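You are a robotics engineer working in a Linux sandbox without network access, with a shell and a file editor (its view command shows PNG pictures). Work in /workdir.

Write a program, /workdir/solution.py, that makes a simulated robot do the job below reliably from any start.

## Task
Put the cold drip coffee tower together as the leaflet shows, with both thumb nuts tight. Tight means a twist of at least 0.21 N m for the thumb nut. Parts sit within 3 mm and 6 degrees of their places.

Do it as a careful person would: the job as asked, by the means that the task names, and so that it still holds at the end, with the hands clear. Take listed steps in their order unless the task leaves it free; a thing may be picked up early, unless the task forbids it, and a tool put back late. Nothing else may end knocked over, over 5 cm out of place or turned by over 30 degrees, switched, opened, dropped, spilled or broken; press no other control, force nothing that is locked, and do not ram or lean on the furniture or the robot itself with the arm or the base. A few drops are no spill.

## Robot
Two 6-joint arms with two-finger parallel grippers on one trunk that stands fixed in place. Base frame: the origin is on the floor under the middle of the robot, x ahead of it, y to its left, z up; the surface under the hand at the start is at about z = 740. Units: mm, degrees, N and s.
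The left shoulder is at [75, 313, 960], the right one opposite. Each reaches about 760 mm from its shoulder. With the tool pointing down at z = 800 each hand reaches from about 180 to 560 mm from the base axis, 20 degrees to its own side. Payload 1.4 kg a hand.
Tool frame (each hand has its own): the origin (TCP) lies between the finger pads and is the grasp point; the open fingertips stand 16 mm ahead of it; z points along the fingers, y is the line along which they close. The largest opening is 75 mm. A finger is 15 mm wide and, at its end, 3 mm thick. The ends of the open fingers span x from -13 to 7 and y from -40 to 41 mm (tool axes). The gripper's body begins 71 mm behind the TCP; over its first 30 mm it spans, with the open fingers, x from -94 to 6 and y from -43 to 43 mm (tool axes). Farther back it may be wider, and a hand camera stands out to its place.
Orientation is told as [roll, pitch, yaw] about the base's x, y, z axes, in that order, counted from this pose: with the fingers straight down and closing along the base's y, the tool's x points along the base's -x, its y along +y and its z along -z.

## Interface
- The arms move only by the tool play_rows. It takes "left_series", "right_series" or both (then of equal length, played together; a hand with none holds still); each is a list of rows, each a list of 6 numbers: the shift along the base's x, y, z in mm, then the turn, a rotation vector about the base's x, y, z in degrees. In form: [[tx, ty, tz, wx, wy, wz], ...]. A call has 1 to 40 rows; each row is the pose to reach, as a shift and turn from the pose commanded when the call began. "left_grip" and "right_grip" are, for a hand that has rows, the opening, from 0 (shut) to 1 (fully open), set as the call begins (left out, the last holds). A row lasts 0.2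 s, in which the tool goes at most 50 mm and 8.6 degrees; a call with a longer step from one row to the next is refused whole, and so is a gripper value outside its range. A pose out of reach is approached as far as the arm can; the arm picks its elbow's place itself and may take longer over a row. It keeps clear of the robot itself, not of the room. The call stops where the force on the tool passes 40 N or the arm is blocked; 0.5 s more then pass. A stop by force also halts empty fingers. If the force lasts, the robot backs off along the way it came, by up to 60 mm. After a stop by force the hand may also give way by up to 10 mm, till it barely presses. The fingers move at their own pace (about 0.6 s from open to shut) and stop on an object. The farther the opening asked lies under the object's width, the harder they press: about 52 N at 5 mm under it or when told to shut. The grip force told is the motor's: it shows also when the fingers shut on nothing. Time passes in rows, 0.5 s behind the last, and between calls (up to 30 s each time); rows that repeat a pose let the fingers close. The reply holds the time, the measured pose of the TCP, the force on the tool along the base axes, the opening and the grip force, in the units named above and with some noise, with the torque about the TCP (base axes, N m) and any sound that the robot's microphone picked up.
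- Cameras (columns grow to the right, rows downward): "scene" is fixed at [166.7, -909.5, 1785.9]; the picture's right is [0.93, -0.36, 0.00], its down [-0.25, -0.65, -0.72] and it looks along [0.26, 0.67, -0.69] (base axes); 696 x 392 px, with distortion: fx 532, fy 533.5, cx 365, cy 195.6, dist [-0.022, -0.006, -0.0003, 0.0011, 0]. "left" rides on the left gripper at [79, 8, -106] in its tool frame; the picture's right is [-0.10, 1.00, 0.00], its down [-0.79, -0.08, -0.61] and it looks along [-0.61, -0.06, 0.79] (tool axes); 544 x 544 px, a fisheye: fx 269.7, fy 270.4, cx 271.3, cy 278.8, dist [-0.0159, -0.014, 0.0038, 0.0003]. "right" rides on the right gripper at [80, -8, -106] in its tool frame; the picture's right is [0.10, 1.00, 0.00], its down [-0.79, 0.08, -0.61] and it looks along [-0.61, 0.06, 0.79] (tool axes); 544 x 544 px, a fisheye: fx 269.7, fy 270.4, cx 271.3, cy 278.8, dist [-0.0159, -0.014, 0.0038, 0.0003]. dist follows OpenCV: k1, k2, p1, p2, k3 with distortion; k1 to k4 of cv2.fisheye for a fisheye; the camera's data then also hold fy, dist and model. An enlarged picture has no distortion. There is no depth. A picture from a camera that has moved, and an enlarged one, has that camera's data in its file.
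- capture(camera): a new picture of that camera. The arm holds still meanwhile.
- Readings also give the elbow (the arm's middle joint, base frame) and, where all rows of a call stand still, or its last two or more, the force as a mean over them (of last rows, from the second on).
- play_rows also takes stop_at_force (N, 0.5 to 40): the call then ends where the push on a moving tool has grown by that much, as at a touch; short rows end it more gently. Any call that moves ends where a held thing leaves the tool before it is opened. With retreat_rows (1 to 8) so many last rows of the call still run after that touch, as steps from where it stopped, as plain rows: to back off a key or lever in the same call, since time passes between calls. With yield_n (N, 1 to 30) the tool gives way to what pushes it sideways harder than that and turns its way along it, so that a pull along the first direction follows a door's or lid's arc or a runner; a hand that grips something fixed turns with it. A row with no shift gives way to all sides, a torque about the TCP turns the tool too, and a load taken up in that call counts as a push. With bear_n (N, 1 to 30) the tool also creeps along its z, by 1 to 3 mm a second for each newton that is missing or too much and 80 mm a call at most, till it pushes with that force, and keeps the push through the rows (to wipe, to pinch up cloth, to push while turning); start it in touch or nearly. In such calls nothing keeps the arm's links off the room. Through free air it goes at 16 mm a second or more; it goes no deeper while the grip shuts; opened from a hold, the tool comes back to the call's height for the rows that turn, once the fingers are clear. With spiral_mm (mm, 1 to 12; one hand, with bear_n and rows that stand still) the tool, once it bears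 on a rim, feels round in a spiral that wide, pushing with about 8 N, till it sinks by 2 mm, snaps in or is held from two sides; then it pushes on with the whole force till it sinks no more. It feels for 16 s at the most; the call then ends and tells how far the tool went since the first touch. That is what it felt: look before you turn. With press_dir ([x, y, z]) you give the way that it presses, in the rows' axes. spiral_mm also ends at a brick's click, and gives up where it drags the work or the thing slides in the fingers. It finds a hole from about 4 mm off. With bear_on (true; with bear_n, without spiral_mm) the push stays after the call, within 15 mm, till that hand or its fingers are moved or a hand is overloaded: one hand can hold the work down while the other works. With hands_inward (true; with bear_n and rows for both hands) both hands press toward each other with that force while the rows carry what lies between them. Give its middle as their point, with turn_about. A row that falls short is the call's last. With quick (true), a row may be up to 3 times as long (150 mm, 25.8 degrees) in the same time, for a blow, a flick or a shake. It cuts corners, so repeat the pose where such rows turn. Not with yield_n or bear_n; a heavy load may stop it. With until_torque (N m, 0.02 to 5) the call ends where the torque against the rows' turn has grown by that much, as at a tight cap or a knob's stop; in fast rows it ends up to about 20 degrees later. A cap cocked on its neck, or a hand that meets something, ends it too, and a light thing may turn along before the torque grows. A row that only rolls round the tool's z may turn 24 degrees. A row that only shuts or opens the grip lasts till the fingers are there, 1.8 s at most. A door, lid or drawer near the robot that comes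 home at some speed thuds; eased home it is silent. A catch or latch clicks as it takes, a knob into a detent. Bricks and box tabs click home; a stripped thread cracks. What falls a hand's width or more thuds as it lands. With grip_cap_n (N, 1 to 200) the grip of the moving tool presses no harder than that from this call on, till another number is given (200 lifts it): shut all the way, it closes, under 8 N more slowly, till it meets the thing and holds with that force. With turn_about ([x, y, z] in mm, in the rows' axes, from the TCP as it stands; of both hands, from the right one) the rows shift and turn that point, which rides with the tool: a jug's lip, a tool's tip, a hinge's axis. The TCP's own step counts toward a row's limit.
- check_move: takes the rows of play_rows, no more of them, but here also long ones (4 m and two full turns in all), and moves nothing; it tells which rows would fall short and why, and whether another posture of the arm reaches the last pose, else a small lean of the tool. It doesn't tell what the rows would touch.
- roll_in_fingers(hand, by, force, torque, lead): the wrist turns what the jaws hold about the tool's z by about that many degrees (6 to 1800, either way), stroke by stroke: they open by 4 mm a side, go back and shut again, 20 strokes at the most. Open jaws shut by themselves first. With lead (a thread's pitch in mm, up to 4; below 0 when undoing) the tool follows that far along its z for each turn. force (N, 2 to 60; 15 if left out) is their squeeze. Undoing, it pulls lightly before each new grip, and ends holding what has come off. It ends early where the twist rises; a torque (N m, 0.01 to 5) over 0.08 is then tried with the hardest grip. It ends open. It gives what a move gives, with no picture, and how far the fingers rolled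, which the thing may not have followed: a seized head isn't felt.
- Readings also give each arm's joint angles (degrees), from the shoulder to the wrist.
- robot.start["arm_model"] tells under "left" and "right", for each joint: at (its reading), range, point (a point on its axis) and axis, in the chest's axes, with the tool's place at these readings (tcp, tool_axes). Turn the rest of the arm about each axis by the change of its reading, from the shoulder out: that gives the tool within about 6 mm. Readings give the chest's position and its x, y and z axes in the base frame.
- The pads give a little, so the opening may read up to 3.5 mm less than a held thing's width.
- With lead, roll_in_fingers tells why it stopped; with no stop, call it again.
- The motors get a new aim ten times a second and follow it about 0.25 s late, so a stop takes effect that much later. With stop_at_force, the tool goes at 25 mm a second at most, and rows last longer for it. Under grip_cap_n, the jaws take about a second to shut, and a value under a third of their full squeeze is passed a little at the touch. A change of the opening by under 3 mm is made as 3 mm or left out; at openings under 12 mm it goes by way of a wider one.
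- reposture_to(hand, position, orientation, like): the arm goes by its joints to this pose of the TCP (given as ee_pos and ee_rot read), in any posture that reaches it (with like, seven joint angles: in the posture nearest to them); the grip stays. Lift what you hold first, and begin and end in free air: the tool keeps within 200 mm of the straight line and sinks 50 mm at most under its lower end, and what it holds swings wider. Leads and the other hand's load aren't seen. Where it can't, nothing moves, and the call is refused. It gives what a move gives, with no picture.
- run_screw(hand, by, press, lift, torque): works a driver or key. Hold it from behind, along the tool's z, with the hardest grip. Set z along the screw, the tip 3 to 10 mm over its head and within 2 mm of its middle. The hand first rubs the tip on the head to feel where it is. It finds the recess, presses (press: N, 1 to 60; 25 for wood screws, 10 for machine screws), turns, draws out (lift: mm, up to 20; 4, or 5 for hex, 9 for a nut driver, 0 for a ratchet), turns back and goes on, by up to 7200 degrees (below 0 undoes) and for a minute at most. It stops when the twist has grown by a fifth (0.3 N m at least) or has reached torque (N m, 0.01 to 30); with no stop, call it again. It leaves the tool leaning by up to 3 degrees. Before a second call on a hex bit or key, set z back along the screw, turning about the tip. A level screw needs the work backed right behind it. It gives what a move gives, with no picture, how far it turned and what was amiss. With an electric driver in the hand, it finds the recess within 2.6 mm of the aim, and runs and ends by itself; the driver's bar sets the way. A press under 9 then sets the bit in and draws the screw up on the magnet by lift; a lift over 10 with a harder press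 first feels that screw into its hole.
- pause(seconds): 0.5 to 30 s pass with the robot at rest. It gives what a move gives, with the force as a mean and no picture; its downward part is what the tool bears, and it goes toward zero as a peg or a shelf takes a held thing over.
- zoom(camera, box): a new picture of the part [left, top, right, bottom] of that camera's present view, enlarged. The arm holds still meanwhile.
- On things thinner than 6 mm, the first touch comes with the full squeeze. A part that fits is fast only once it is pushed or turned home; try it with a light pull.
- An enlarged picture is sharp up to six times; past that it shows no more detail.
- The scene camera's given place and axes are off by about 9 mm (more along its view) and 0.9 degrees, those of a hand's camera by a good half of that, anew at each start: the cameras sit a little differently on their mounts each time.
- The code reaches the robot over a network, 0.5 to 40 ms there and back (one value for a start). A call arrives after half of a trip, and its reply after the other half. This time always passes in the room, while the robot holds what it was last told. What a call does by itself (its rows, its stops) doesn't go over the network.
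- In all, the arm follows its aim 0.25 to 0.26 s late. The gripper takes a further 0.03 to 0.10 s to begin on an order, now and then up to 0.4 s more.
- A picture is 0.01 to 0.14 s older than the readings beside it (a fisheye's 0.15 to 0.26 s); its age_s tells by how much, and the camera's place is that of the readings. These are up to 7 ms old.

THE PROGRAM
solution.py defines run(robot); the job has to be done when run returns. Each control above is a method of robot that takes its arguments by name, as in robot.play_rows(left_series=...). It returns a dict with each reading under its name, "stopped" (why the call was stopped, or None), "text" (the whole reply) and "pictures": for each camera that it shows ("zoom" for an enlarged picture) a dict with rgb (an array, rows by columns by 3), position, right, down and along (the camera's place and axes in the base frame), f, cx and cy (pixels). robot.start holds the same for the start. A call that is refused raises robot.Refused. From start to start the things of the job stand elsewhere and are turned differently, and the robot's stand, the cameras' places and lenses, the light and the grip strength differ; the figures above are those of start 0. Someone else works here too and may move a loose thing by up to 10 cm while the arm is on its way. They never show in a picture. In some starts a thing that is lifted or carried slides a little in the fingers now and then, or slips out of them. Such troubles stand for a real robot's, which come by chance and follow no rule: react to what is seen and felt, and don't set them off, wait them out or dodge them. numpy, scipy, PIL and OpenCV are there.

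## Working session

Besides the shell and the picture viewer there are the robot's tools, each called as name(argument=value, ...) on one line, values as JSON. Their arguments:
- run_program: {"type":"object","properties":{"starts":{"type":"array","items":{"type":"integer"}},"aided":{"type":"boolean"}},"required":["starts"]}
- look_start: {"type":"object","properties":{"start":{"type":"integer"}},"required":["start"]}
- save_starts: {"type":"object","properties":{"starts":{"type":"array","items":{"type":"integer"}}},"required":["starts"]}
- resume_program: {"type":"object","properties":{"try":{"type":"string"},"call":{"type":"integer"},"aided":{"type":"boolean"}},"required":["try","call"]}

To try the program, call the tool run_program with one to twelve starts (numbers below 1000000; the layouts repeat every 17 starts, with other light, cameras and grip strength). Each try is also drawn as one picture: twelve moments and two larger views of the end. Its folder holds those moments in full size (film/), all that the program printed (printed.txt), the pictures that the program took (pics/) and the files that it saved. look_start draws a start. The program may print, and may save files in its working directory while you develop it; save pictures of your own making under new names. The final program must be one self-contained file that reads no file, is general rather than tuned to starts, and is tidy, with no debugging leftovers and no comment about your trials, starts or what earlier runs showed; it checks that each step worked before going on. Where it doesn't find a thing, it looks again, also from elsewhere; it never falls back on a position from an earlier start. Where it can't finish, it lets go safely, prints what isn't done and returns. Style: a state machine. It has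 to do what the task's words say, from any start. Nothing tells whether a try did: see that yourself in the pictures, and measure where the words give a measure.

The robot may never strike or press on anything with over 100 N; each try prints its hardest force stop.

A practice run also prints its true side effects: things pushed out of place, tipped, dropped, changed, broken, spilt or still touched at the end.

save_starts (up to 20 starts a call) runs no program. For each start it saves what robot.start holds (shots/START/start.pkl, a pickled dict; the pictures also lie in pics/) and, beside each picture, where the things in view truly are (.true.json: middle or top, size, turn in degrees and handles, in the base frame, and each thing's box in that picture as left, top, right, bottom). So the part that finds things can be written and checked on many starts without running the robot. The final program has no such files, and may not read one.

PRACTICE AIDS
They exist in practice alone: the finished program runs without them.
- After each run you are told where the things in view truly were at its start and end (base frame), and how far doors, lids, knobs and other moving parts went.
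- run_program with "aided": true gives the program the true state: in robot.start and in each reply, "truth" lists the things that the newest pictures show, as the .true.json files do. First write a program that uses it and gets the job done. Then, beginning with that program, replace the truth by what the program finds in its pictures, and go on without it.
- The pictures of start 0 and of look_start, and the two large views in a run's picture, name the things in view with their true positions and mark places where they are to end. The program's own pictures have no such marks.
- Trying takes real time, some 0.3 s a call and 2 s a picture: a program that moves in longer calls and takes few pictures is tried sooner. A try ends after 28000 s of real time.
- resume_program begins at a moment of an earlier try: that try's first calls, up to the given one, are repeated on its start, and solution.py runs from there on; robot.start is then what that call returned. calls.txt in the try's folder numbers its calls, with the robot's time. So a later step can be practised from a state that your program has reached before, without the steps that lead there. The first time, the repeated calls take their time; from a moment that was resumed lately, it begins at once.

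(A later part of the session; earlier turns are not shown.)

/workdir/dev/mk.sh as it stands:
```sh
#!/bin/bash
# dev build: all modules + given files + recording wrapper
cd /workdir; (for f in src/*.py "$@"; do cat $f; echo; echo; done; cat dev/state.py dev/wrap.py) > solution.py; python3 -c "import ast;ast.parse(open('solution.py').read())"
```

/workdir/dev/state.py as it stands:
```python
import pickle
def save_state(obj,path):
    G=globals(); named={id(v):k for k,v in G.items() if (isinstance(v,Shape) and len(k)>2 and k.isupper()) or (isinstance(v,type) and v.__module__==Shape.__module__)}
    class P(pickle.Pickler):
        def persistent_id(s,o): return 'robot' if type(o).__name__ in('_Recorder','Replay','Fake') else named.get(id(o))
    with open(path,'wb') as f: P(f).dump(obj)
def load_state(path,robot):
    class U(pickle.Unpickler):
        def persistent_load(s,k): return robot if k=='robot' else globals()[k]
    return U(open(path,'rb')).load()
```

resume_program(try="040_start50", call=680)

```text
start 50: the program ran to its end; ended at 716 s after 46 calls; force stops 0; side effects: none; picture: runs/043_start50/film.png
truly, at the start (base frame, mm): dripper base middle [430.0, 44.0, 853.0], turned -83.0 degrees; pillar sleeve middle [420.0, 350.0, 791.0], turned -90.0 degrees; pillar sleeve middle [420.0, -270.0, 791.0], turned -90.0 degrees; dripper shelf middle [626.0, 173.0, 754.0], turned -84.0 degrees; pillar sleeve middle [420.0, 280.0, 791.0], turned -90.0 degrees; pillar sleeve middle [420.0, -200.0, 791.0], turned -90.0 degrees; dripper shelf middle [496.0, 402.0, 753.0], turned -89.0 degrees; small carafe middle [490.0, -122.0, 781.0], turned 144.0 degrees; filter cup middle [696.0, -263.0, 767.0], turned -97.0 degrees;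 coffee sieve middle [440.0, -324.0, 769.0], turned 86.0 degrees; dripper tank middle [599.0, -165.0, 789.0], turned 21.0 degrees; knobbed lid middle [552.0, -265.0, 763.0], turned 4.0 degrees; thumb nut middle [449.0, 237.0, 756.0], turned -53.0 degrees; thumb nut middle [484.0, -196.0, 756.0], turned -105.0 degrees; dripper frame board middle [520.0, 280.0, 753.0], turned -90.0 degrees; dripper cup board middle [520.0, -200.0, 753.0], turned -90.0 degrees
truly, at the end (base frame, mm): dripper base middle [326.0, 21.0, 853.0], turned -80.0 degrees; pillar sleeve middle [420.0, 350.0, 791.0], turned -90.0 degrees; pillar sleeve middle [419.0, -268.0, 791.0], turned -90.0 degrees; dripper shelf middle [626.0, 173.0, 754.0], turned -84.0 degrees; pillar sleeve middle [314.0, 92.0, 805.0], turned 177.0 degrees; pillar sleeve middle [339.0, -50.0, 805.0], turned 15.0 degrees; dripper shelf middle [326.0, 21.0, 854.0], turned -80.0 degrees; small carafe middle [327.0, 22.0, 795.0], turned -19.0 degrees; filter cup middle [696.0, -263.0, 767.0], turned -97.0 degrees; coffee sieve middle [440.0, -323.0, 769.0], turned 86.0 degrees; dripper tank middle [599.0, -164.0, 789.0], turned 21.0 degrees; knobbed lid middle [552.0, -264.0, 763.0], turned 4.0 degrees; thumb nut middle [449.0, 237.0, 756.0], turned -53.0 degrees; thumb nut middle [484.0, -195.0, 756.0], turned -105.0 degrees; dripper frame board middle [520.0, 280.0, 753.0], turned -90.0 degrees; dripper cup board middle [520.0, -199.0, 753.0], turned -91.0 degrees
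```

```bash
cd /workdir && tr -s ' ' < runs/043_start50/log.txt | cut -c1-170 | head -70
```

```text
[683 664s] rocked [ 3. -0.1 14.3 -0.2 -1.1 0. ] [-0.7 0.7 -0.8]
[684 667s] rocked [ 3.3 0.5 14.1 -0.2 -1.1 0.1] [ 1.7 -3. -0.3]
[685 670s] rocked [ 3. 0. 13.9 -0.2 -1.4 0.4] [ 1. -0.6 0. ]
[686 673s] rocked [ 3.7 0.5 13.2 0.2 -1.6 0.4] [-2.3 2.9 0.6]
[687 676s] rocked [ 2.9 -0.3 12.6 -0.3 -0.8 0.2] [-1.4 -0.6 -5.2]
[688 679s] rocked [ 2.7 -0.7 11.6 -0.2 -1.5 0.4] [-2.3 1.8 -4.7]
[689 682s] rocked [ 0.6 -0.3 2.1 0.4 -0.4 -0. ] [-3.5 4.5 -0.4]
[689 682s] -- CHECK
[693 682s] tower right 0.69 0.57 [-0.1 8.3 0.5 0.1 0.1 5.5]
[693 682s] base right 0.69 0.57 [322.2 20.8 99.7] [ 0.2 -0.2 0.4 0.1 0.1 -0. ]
[697 682s] tower left 0.7 0.48 [-2.4 -0.5 0.1 0. -0.1 0.2]
[697 682s] base left 0.7 0.48 [321.1 20.3 99.8] [-1.2 0.1 0.1 -0. -0.1 0.2]
[699 682s] over [0.85, 0.82] [0.77, 0.65] [-0.4 0.5 10.5 3.8 0.9] [1.6 1.6 9.8 4.3 0.8]
[699 682s] check shelf 0.85 [ 0.4 -0.3 10.4] 4.05
[699 682s] -- RESEAT
[699 682s] -- TAKE
[699 682s] move shelf 3.7 [321.5 20.3 864.4] 4.05 to [321.1 20.3 848. ] 0.0 False
[706 693s] take shelf left pitch 22.0 0.82 0.85 [-0.4 1.1 0.3 -0.3 0.1 0.1] [-49.1 21.1 102.4 40.1 -10.8 -28. ]
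[708 696s] arrived [-0.1 -0.6 0.2 -0.1 0.1 0.2]
[709 702s] gripped 25.3 [ 0.1 -0.3 -1.6 -0.1 0.5 0.1]
[709 702s] -- INSERT
[710 705s] down -123 [ -0.4 0.6 -117.4] [ 0.7 0.6 -5.5 -0.2 0.3 0. ] [ 2.4 -2.4 4.4] 25.3
[712 708s] seated [ 0.6 -0.6 0.1] [-0.5 -0.7 -3.6 -0. -0.1 0. ] [-1.2 0.6 3. ]
[714 711s] let go [ 0.3 -0.1 4.3 -0.5 -0.6 -0. ]
[714 711s] -- CHECK
[717 711s] tower right 0.65 0.24 [ 0.6 -3.3 1. -0.2 0.4 0.6]
[717 711s] base right 0.65 0.24 [321.1 18. 100.3] [ 0.8 -0.8 1.2 -0.2 0.4 0.1]
[721 711s] tower left 0.71 0.49 [-0.1 3.1 0.1 0.1 -0.1 -0.1]
[721 711s] base left 0.71 0.49 [321.3 20.3 100.2] [-0.4 0.5 0.1 0.1 -0.1 0. ]
[723 711s] over [0.81, 0.89] [0.72, 0.21] [ 0.2 -0.2 0.2 -0.1 -0. ] [ 1.2 -0.4 -2.8 0.1 -0.2]
[723 711s] check shelf 0.89 [-1. -1.2 -1.3] 0.64
[723 711s] -- CHOOSE
[723 711s] -- FINISH
```

```bash
cd /workdir && bash dev/mk.sh dev/x7.py && wc -l solution.py src/* && cat dev/x7.py && cat dev/final.py
```

```text
  3011 solution.py
    15 src/00_head.py
   120 src/10_geometry.py
   263 src/20_shapes.py
   246 src/30_camera.py
   260 src/35_finder.py
   288 src/40_arm.py
   256 src/50_room.py
   274 src/55_grips.py
   237 src/60_eyes.py
   308 src/70_hands.py
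   135 src/75_base.py
   114 src/80_nuts.py
   419 src/90_job.py
  5946 total
RESUME=None
def run(robot):
    job=load_state(RESUME,robot) if RESUME else Job(robot)
    job.run()
# final.py [out]: the self-contained program without the development lines
import ast,glob,sys,re
src='\n\n'.join(open(f).read().rstrip('\n')+'\n' for f in sorted(glob.glob('/workdir/src/*.py')))
lines=src.split('\n'); drop=set()
for n in ast.walk(ast.parse(src)):
    if isinstance(n,ast.Expr) and isinstance(n.value,ast.Call) and getattr(n.value.func,'id','') in('log','checkpoint'):
        drop|=set(range(n.lineno-1,n.end_lineno))
drop|={i for i,l in enumerate(lines) if l.endswith('# dev')}
out='\n'.join(l for i,l in enumerate(lines) if i not in drop)
tree=ast.parse(out)
for f in ast.walk(tree):
    if isinstance(f,ast.FunctionDef):
        st={n.id for n in ast.walk(f) if isinstance(n,ast.Name) and isinstance(n.ctx,ast.Store)}
        ld={n.id for n in ast.walk(f) if isinstance(n,ast.Name) and isinstance(n.ctx,ast.Load)}
        if st-ld-{'_'}: print('unused in',f.name,st-ld-{'_'})
        ar={a.arg for a in f.args.args}-ld-{'self'}
        if ar: print('unused argument in',f.name,ar)
import builtins
loads={n.id for n in ast.walk(tree) if isinstance(n,ast.Name) and isinstance(n.ctx,ast.Load)}
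attrs={n.attr for n in ast.walk(tree) if isinstance(n,ast.Attribute) and isinstance(n.ctx,ast.Load)}
defs={n.id for n in ast.walk(tree) if isinstance(n,ast.Name) and isinstance(n.ctx,ast.Store)}|{n.name for n in ast.walk(tree) if isinstance(n,(ast.FunctionDef,ast.ClassDef,ast.ExceptHandler))}|{n.arg for n in ast.walk(tree) if isinstance(n,ast.arg)}|{(a.asname or a.name) for n in ast.walk(tree) if isinstance(n,(ast.Import,ast.ImportFrom)) for a in n.names}
print('undefined',loads-defs-set(dir(builtins)))
states={a.lower() for a in attrs}
print('never used',{n.name for n in ast.walk(tree) if isinstance(n,(ast.FunctionDef,ast.ClassDef))}-loads-attrs-states-{'__init__','run'},
      {t.id for n in tree.body if isinstance(n,ast.Assign) for t in ast.walk(n) if isinstance(t,ast.Name) and isinstance(t.ctx,ast.Store)}-loads,
      {(a.asname or a.name) for n in tree.body if isinstance(n,(ast.Import,ast.ImportFrom)) for a in n.names}-loads,
      {n.attr for n in ast.walk(tree) if isinstance(n,ast.Attribute) and isinstance(n.ctx,ast.Store)}-attrs)
print(len(out.split('\n')),'lines;',sum(len(l)>110 for l in out.split('\n')),'over 110')
open(sys.argv[1] if len(sys.argv)>1 else '/workdir/solution.py','w').write(out)
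```

```bash
cd /workdir && cat src/90_job*
```

```text
# ----------------------------------------------------------------------------------------------
# The job, as a state machine.
# ----------------------------------------------------------------------------------------------

# The leaflet's order. A part sits at (+-x, 0, z) on the last one of its support's shape, and has
# to be let down from `entry` over that place.
Step = namedtuple("Step", "shape support x z entry")
STEPS = [
    Step(CARAFE, BASE, 0, PLATE, 7.4),
    *[Step(SLEEVE, BASE, ROD_X, PLATE, 204)] * 2,
    Step(SHELF, BASE, 0, 108, 118),
    Step(CUP, SHELF, 0, -10, SPIGOT),
    Step(SIEVE, CUP, 0, 26, 30),
    *[Step(SLEEVE, BASE, ROD_X, 120, 106)] * 2,
    Step(SHELF, BASE, 0, 206, 20),
    *[Step(NUT, BASE, ROD_X, 218, 8)] * 2,
    Step(TANK, SHELF, 0, -10, SPIGOT),
    Step(LID, TANK, 0, 77, 5),
]

# Where a hand looks from: x, y, z, course and pitch.
OVER_MIDDLE, BESIDE_TOWER = (345, 110, 1020, -15, 20), (290, 150, 1040, -35, 30)
OVER_TABLE = [OVER_MIDDLE, (480, 170, 1010, 20, 20), (470, 450, 1000, -20, 20), PARKING]
MOST_SETBACKS, MOST_MOVES, MOST_SEARCHES, MOST_PULLS, MOST_STROKES = 12, 12, 5, 7, 45


class State(Enum):
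    SURVEY = auto()
    CHOOSE = auto()
    FIND_BASE = auto()
    SEARCH = auto()
    SLIDE_BASE = auto()
    DRAG = auto()
    TAKE = auto()
    SET_DOWN = auto()
    LINE_UP = auto()
    INSERT = auto()
    START_NUT = auto()
    RUN_NUT_DOWN = auto()
    TIGHTEN_NUT = auto()
    CHECK = auto()
    RESEAT = auto()
    RECOVER = auto()
    GIVE_UP = auto()
    FINISH = auto()
    END = auto()


class Job:
    """Each state is a method of the same name, which gives the next state."""

    def __init__(self, robot):
        self.robot, self.arms = robot, [Arm(robot, "left"), Arm(robot, "right")]
        self.room = Room(self.arms)
        self.eyes, self.planner = Eyes(self.room), Planner(self.room)
        self.hands = Hands(self.room, self.eyes)
        self.mover, self.turner = BaseMover(self.room, self.hands), NutTurner(self.room, self.hands)
        self.state, self.trouble, self.tower, self.pulls = State.SURVEY, None, [self.room.base], 0
        self.begin_step()

    def begin_step(self):
        self.thing = self.move = self.offset = self.place = None
        self.watchers, self.on_seat, self.resisted, self.tight = [], False, False, False
        self.setbacks = self.moves = self.searches = self.line_ups = self.insertions = 0
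        self.strokes = self.vain_looks = 0

    def run(self):
        while self.state is not State.END:
            log('--', self.state.name)
            checkpoint(self)
            try:
                self.state = getattr(self, self.state.name.lower())()
            except (Setback, self.robot.Refused, np.linalg.LinAlgError, ValueError) as trouble:
                log('SETBACK', repr(trouble), traceback.format_exc() if not isinstance(trouble, Setback) else '')
                self.trouble, self.setbacks = trouble, self.setbacks + 1
                self.state = {State.GIVE_UP: State.FINISH, State.FINISH: State.END}.get(
                    self.state, State.RECOVER if self.setbacks <= MOST_SETBACKS else State.GIVE_UP)
        for step in STEPS[len(self.tower) - 1:]:
            print(f"Not done: {step.shape.name} ({self.trouble})")

    @property
    def step(self):
        return STEPS[len(self.tower) - 1]

    @property
    def support(self):
        return [thing for thing in self.tower if thing.shape is self.step.support][-1]

    @property
    def seat(self):
        return self.support.pose @ shift(self.offset)

    def goals(self):
        """The free places of this step."""
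        step, goals = self.step, []
        for x in sorted({step.x, -step.x}):
            goal = Goal(self.support.pose @ shift(x, 0, step.z), step.entry + 22)
            if step.shape is NUT:
                nearest = min(self.arms, key=lambda arm: norm(arm.stand - goal.pose[:3, 3]))
                goal = goal._replace(arms=[nearest], grips=GRIPS[NUT][:3])
            if all(norm(thing.pose[:3, 3] - goal.pose[:3, 3]) > 20 for thing in self.tower
                   if thing.shape is step.shape):
                goals.append(goal)
        return goals

    # Looking

    def survey(self):
        """Looks over the whole table. The base also tells how the arms' readings err."""
        eyes, views, first_time = self.eyes, [], self.room.base.pose is None
        for arm in self.arms if first_time else []:
            self.hands.go(arm, pose(facing(0, 20), arm.tool[:3, 3] * [1, 1, 0] + [10, 0, 1025]))
        for arm in self.arms:
            points = grid(spaced(290, 790, 20), spaced(60, 560, 20) * arm.side, [750, 800])
            sighted = not first_time
            for place in OVER_TABLE:
                if not arm.held and self.hands.visit(arm, stance(arm, *place)):
                    views.append(eyes.view_of_table(arm, points))
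                    if first_time and place is OVER_MIDDLE:
                        eyes.sight_fingers(views[-1])
                    if not sighted or (first_time and place is PARKING):
                        sighted = eyes.search_base(views[-1])
        if eyes.base.lost:
            raise Setback("the base is not to be seen")
        eyes.search(views)
        return State.CHOOSE

    def find_base(self):
        hands = self.hands
        for arm in self.arms:
            hands.back_off(arm, raised(hands.over_tower(arm, arm.tool), 20 * bool(arm.held)))
        for arm in sorted(self.arms, key=lambda arm: -arm.side * arm.tool[1, 3]):
            hands.park(arm)
        for arm in self.arms:
            for place in [BESIDE_TOWER, PARKING, *OVER_TABLE[:2]][:1 if arm.held else None]:
                if (hands.visit(arm, hands.over_tower(arm, stance(arm, *place)))
                        and self.eyes.search_base(View(arm))):
                    break
            hands.park(arm)
        if self.room.base.lost:
            raise Setback("the base is not to be seen")
        return State.CHOOSE

    def misses_something(self):
        """The boards matter only while the base may still have to be slid past them."""
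        return (any(thing.lost for thing in self.room.things)
                or (len(self.room.boards) < BOARDS and len(self.tower) == 1))

    def search(self):
        """Looks for lost things: where they were last, then all over, then part by part."""
        self.searches += 1
        last_seen = [thing.middle for thing in self.room.things if thing.lost and thing.pose is not None]
        if self.searches in (1, 4) and last_seen:
            regions = [(centre, 135 + 15 * self.searches) for centre in last_seen]
        elif self.searches == 2 and last_seen:
            return State.SURVEY
        else:
            regions = [(centre, 170) for centre in grid([600, 340], [-330, 0, 330], [TABLE])]
            regions.sort(key=lambda region: sum(norm(region[0] - centre) for centre in last_seen))
        for centre, radius in regions:
            centre = np.r_[centre[:2], TABLE + 20]
            views = self.hands.views_around(centre, radius - 30)
            if views:
                self.eyes.search(views, (centre, radius + 30))
            if not self.misses_something():
                self.searches = 0
                break
        return State.CHOOSE

    # Deciding

    def choose(self):
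        room = self.room
        if len(self.tower) > len(STEPS):
            return State.FINISH
        if room.base.lost:
            return State.SURVEY if room.base.pose is None else State.FIND_BASE
        if any(arm.held for arm in self.arms):
            return self.choose_for_held()
        if self.on_seat:
            return State.CHECK
        if self.misses_something() and self.searches < MOST_SEARCHES:
            return State.SEARCH
        leeway = (1 + self.pulls / 8) * (1 if len(self.tower) == 1 else 2.5)
        if (off_work_place(self.eyes.calibration.stations[-1]) > leeway and self.pulls < MOST_PULLS
                and all(thing.shape is not SHELF for thing in self.tower)):
            found = self.moves < 4 and self.planner.aside(self.mover.in_the_way(), self.mover.lane())
            return self.begin_move(*found) if found else State.SLIDE_BASE
        things = [thing for thing in room.loose(self.step.shape) if not thing.lost]
        found = self.next_move(things)
        if found:
            return self.begin_move(*found)
        if things and self.setbacks < 2:
            things[0].lost = True
            raise Setback(f"no grip on the {self.step.shape.name} is free")
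        self.trouble = "it is out of reach" if things else "it is not to be found"
        return State.GIVE_UP

    def next_move(self, things):
        """A thing and a move that get this step further. The thing last handled comes first."""
        goals, planner = self.goals(), self.planner
        for some in ([thing for thing in things if thing is self.thing], things):
            for plan in (planner.straight_or_drag, planner.by_rests):
                moves = [(thing, move) for thing in some for move in [plan(thing, goals)] if move]
                if moves:
                    return min(moves, key=lambda pair: pair[1].cost)
        return next(filter(None, map(planner.make_room, things)), None)

    def begin_move(self, thing, move):
        self.thing, self.move, self.moves = thing, move, self.moves + 1
        if self.moves > MOST_MOVES:
            self.trouble = "it does not get to its place"
            return State.GIVE_UP
        return State.DRAG if move.grip.opening == move.grip.width else State.TAKE

    def choose_for_held(self):
        """After a setback: another go at the thing's place, or else back to the table."""
        arm, planner = self.move.arm, self.planner
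        move = None
        if self.move.goal.then is None and self.line_ups < 3:
            move = planner.carry_on(arm, self.goals())
        move = move or planner.put_away(arm)
        if move is None:
            self.trouble = "there is no place to set it down"
            return State.GIVE_UP
        self.move = move
        return State.LINE_UP if move.goal.then is None else State.SET_DOWN

    # Moving things

    def slide_base(self):
        self.pulls += 1
        self.mover.pull()
        return State.FIND_BASE

    def drag(self):
        log('drag', self.thing.middle, self.move.grip.name, self.move.goal.pose[:3, 3])
        self.thing.failed_grips = []
        self.hands.drag(self.thing, self.move)
        return State.CHOOSE

    def take(self):
        thing, move, self.line_ups = self.thing, self.move, 0
        log('move', thing.shape.name, move.cost, thing.middle, thing.tilt, 'to', move.goal.pose[:3, 3],
            angle_between(move.goal.pose[:3, 2], UP), move.goal.then is not None)
        over = apply(inverse(move.goal.pose), thing.pose[:3, 3])
        entered = (move.goal.then is None and -3 < over[2] < self.step.entry - 1
                   and norm(over[:2]) < (9 if thing.shape in (SLEEVE, SHELF) else 3.5))
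        thing.failed_grips.append((move.arm, move.grip.name))
        self.hands.take(thing, move, 0 if entered else 42)
        thing.failed_grips.pop()
        self.on_seat = False
        if move.goal.then is not None:
            return State.SET_DOWN
        if entered:
            self.offset, self.place = apply(inverse(self.support.pose), move.goal.pose[:3, 3]), move.goal.pose
            return State.INSERT
        return State.LINE_UP

    def set_down(self):
        thing, move = self.thing, self.move
        self.hands.set_down(move.arm, move.put @ inverse(move.grip.pose))
        thing.pose, thing.failed_grips = move.goal.then, []
        thing.lost = not np.allclose(move.goal.then, move.goal.pose)
        return State.CHOOSE

    def line_up(self):
        thing, move, hands, arm = self.thing, self.move, self.hands, self.move.arm
        self.line_ups += 1
        self.offset = apply(inverse(self.support.pose), move.goal.pose[:3, 3]).round(1)
        tools = [move.put @ inverse(move.grip.pose) @ inverse(thing.in_hand)]
        if thing.shape is NUT:
            tools = some_of(self.turner.stroke_from(arm, tools[0], self.seat[:3, 3])[1:]) or tools
        ready, tools = raised(tools[0], move.goal.lift), tools + [raised(tools[0], move.goal.lift / 2)]
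        above = hands.over_tower(arm, ready)
        if above[2, 3] > ready[2, 3] + 15 and joint_room(arm.solve(above)) > 2:
            hands.go(arm, above, then=tools)
            self.eyes.view_of_tower(arm)
        hands.go(arm, ready, then=tools)
        self.watchers = hands.watch_work(arm, arm.tool @ thing.in_hand, [thing, self.room.base, self.support])
        self.place = hands.line_up(arm, self.watchers, self.support, self.offset, self.step.entry + 6)
        return State.START_NUT if thing.shape is NUT else State.INSERT

    def insert(self):
        arm, hands, entry = self.move.arm, self.hands, self.step.entry
        self.on_seat = True
        arrived = hands.lower(arm, self.place, entry, min(3 + 12 * self.insertions, 45))
        self.insertions += 1
        if not arrived and entry - hands.height_over(arm, self.place)[2] < 14:
            raise Setback(f"the {self.thing.shape.name} does not go in")
        hands.let_go(arm)
        return State.CHECK

    def start_nut(self):
        self.on_seat, self.resisted, self.tight = True, False, False
        if not self.turner.start(self.move.arm, self.place):
            raise Setback("the thumb nut has not caught the thread")
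        return State.CHECK

    def run_nut_down(self):
        arm, seat = self.move.arm, self.place[:3, 3]
        stroke = self.turner.stroke(arm, seat)
        if len(stroke) < 12:
            self.trouble = "the arm cannot turn it there"
            return State.GIVE_UP
        if norm(difference(stroke, arm.tool) * [1, 1, 0.5, 1, 1, 1]).min() > 12:
            self.hands.back_off(arm, raised(arm.tool, 25))
            self.hands.go(arm, raised(stroke[0], 25), NUT_OPENING, some_of(stroke))
            self.watchers = self.hands.watch_work(arm, self.seat, [self.thing, self.room.base])
        for _ in range(3):
            self.strokes += 1
            if self.strokes > MOST_STROKES:
                self.trouble = "it does not screw down"
                return State.GIVE_UP
            self.resisted = not self.turner.run_down(arm, seat)
            if self.resisted:
                break
        return State.CHECK

    def tighten_nut(self):
        self.tight = self.turner.tighten(self.move.arm, self.place[:3, 3])
        self.resisted = False
        return State.CHECK

    # Checking

    def check(self):
        """Looks whether the thing that was let go of is on its seat."""
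        thing, step, arm, hands = self.thing, self.step, self.move.arm, self.hands
        skip = [thing, self.room.base, self.support]
        self.room.put_on_tower(thing, thing.pose)
        if not self.watchers:
            hands.watch(arm, apply(self.seat, thing.shape.skin[::5]), skip)
            self.watchers = hands.watch_work(arm, self.seat, skip)
        views = hands.views_of_tower(self.watchers)
        fit = self.eyes.measure_over(views, thing, self.seat, step.entry)
        off, tilt = apply(inverse(self.seat), fit.pose[:3, 3]), angle_between(fit.pose[:3, 2], UP)
        log('check', thing.shape.name, fit.quality, off, tilt)
        self.vain_looks = self.vain_looks + 1 if fit.quality < PLAIN_FIT else 0
        if self.vain_looks == 2:
            thing.lost, thing.in_tower, self.on_seat, self.vain_looks = True, None, False, 0
        if fit.quality < PLAIN_FIT:
            raise Setback(f"the {thing.shape.name} is not to be seen on the tower")
        self.room.put_on_tower(thing, fit.pose)
        if thing.shape is NUT and not self.tight:
            self.place = arm.tool @ inverse(views[0].tool) @ self.seat
            if self.resisted and off[2] > 2:
                self.turner.alarm = min(self.turner.alarm + 0.03, 0.22)
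            return State.TIGHTEN_NUT if self.resisted and off[2] <= 2 else State.RUN_NUT_DOWN
        if thing.shape is not NUT and (off[2] > 2.3 or tilt > 4 or norm(off[:2]) > 4.5):
            return State.RESEAT
        self.room.put_on_tower(thing, nearest_turn(thing.shape, self.seat, thing.pose))
        thing.fitted = True
        if thing.shape in (SLEEVE, SHELF):
            self.eyes.frame = self.eyes.frame.joined(thing.shape, self.offset)
        if thing.shape is NUT:
            arm.slide(raised(arm.tool, 25))
        self.tower.append(thing)
        self.begin_step()
        return State.CHOOSE

    # Trouble, and the end

    def reseat(self):
        """Plans a new grip on a thing that is on the tower but not on its seat."""
        move = self.planner.straight(self.thing, self.goals()) or self.planner.by_rests(self.thing, self.goals())
        if not move:
            raise Setback(f"the {self.thing.shape.name} is not seated")
        return self.begin_move(self.thing, move)

    def recover(self):
        """Brings the hands into the clear, with whatever they still hold."""
        reply = self.robot.pause(seconds=0.5)
        self.watchers = []
        for arm in self.arms:
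            arm.read(reply)
            if norm(arm.lag[:3]) > 25:
                arm.slide(arm.tool, 0.5, lag=pushing(0))
            if arm.held and not arm.has_hold:
                thing, arm.squeezing = arm.held, False
                self.hands.forget_held(arm)
                thing.lost = True
                self.on_seat |= (self.move.goal.then is None and self.offset is not None
                                 and norm((thing.pose - self.seat)[:2, 3]) < 25)
                arm.grip(thing.grip.opening, grip_cap_n=200)
                self.hands.back_off(arm, arm.tool @ shift(thing.grip.retreat))
            elif arm.held and self.on_seat:
                height = self.step.entry + 12 - self.hands.height_over(arm, self.place)[2]
                arm.grip(0 if arm.squeezing else None, grip_cap_n=200)
                self.hands.back_off(arm, raised(arm.tool, max(height, 0)))
                self.on_seat = False
            elif arm.squeezing and not arm.held:
                arm.grip(arm.opening + 22, grip_cap_n=200)
                self.hands.back_off(arm, drawn_back(arm.tool, 28))
            arm.claims = []
        return State.CHOOSE

    def give_up(self):
        """Sets down what is held, or lets go of it where it is supported."""
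        for arm in self.arms:
            if arm.held:
                move = None if self.on_seat else self.planner.put_away(arm)
                if move:
                    self.hands.set_down(arm, move.put @ inverse(move.grip.pose))
                else:
                    self.hands.let_go(arm)
        return State.FINISH

    def finish(self):
        for arm in sorted(self.arms, key=lambda arm: -arm.side * arm.tool[1, 3]):
            if arm.held or arm.squeezing:
                arm.held = None
                arm.grip(arm.opening + 22, grip_cap_n=200)
            self.hands.park(arm)
        return State.END


def run(robot):
    Job(robot).run()
```

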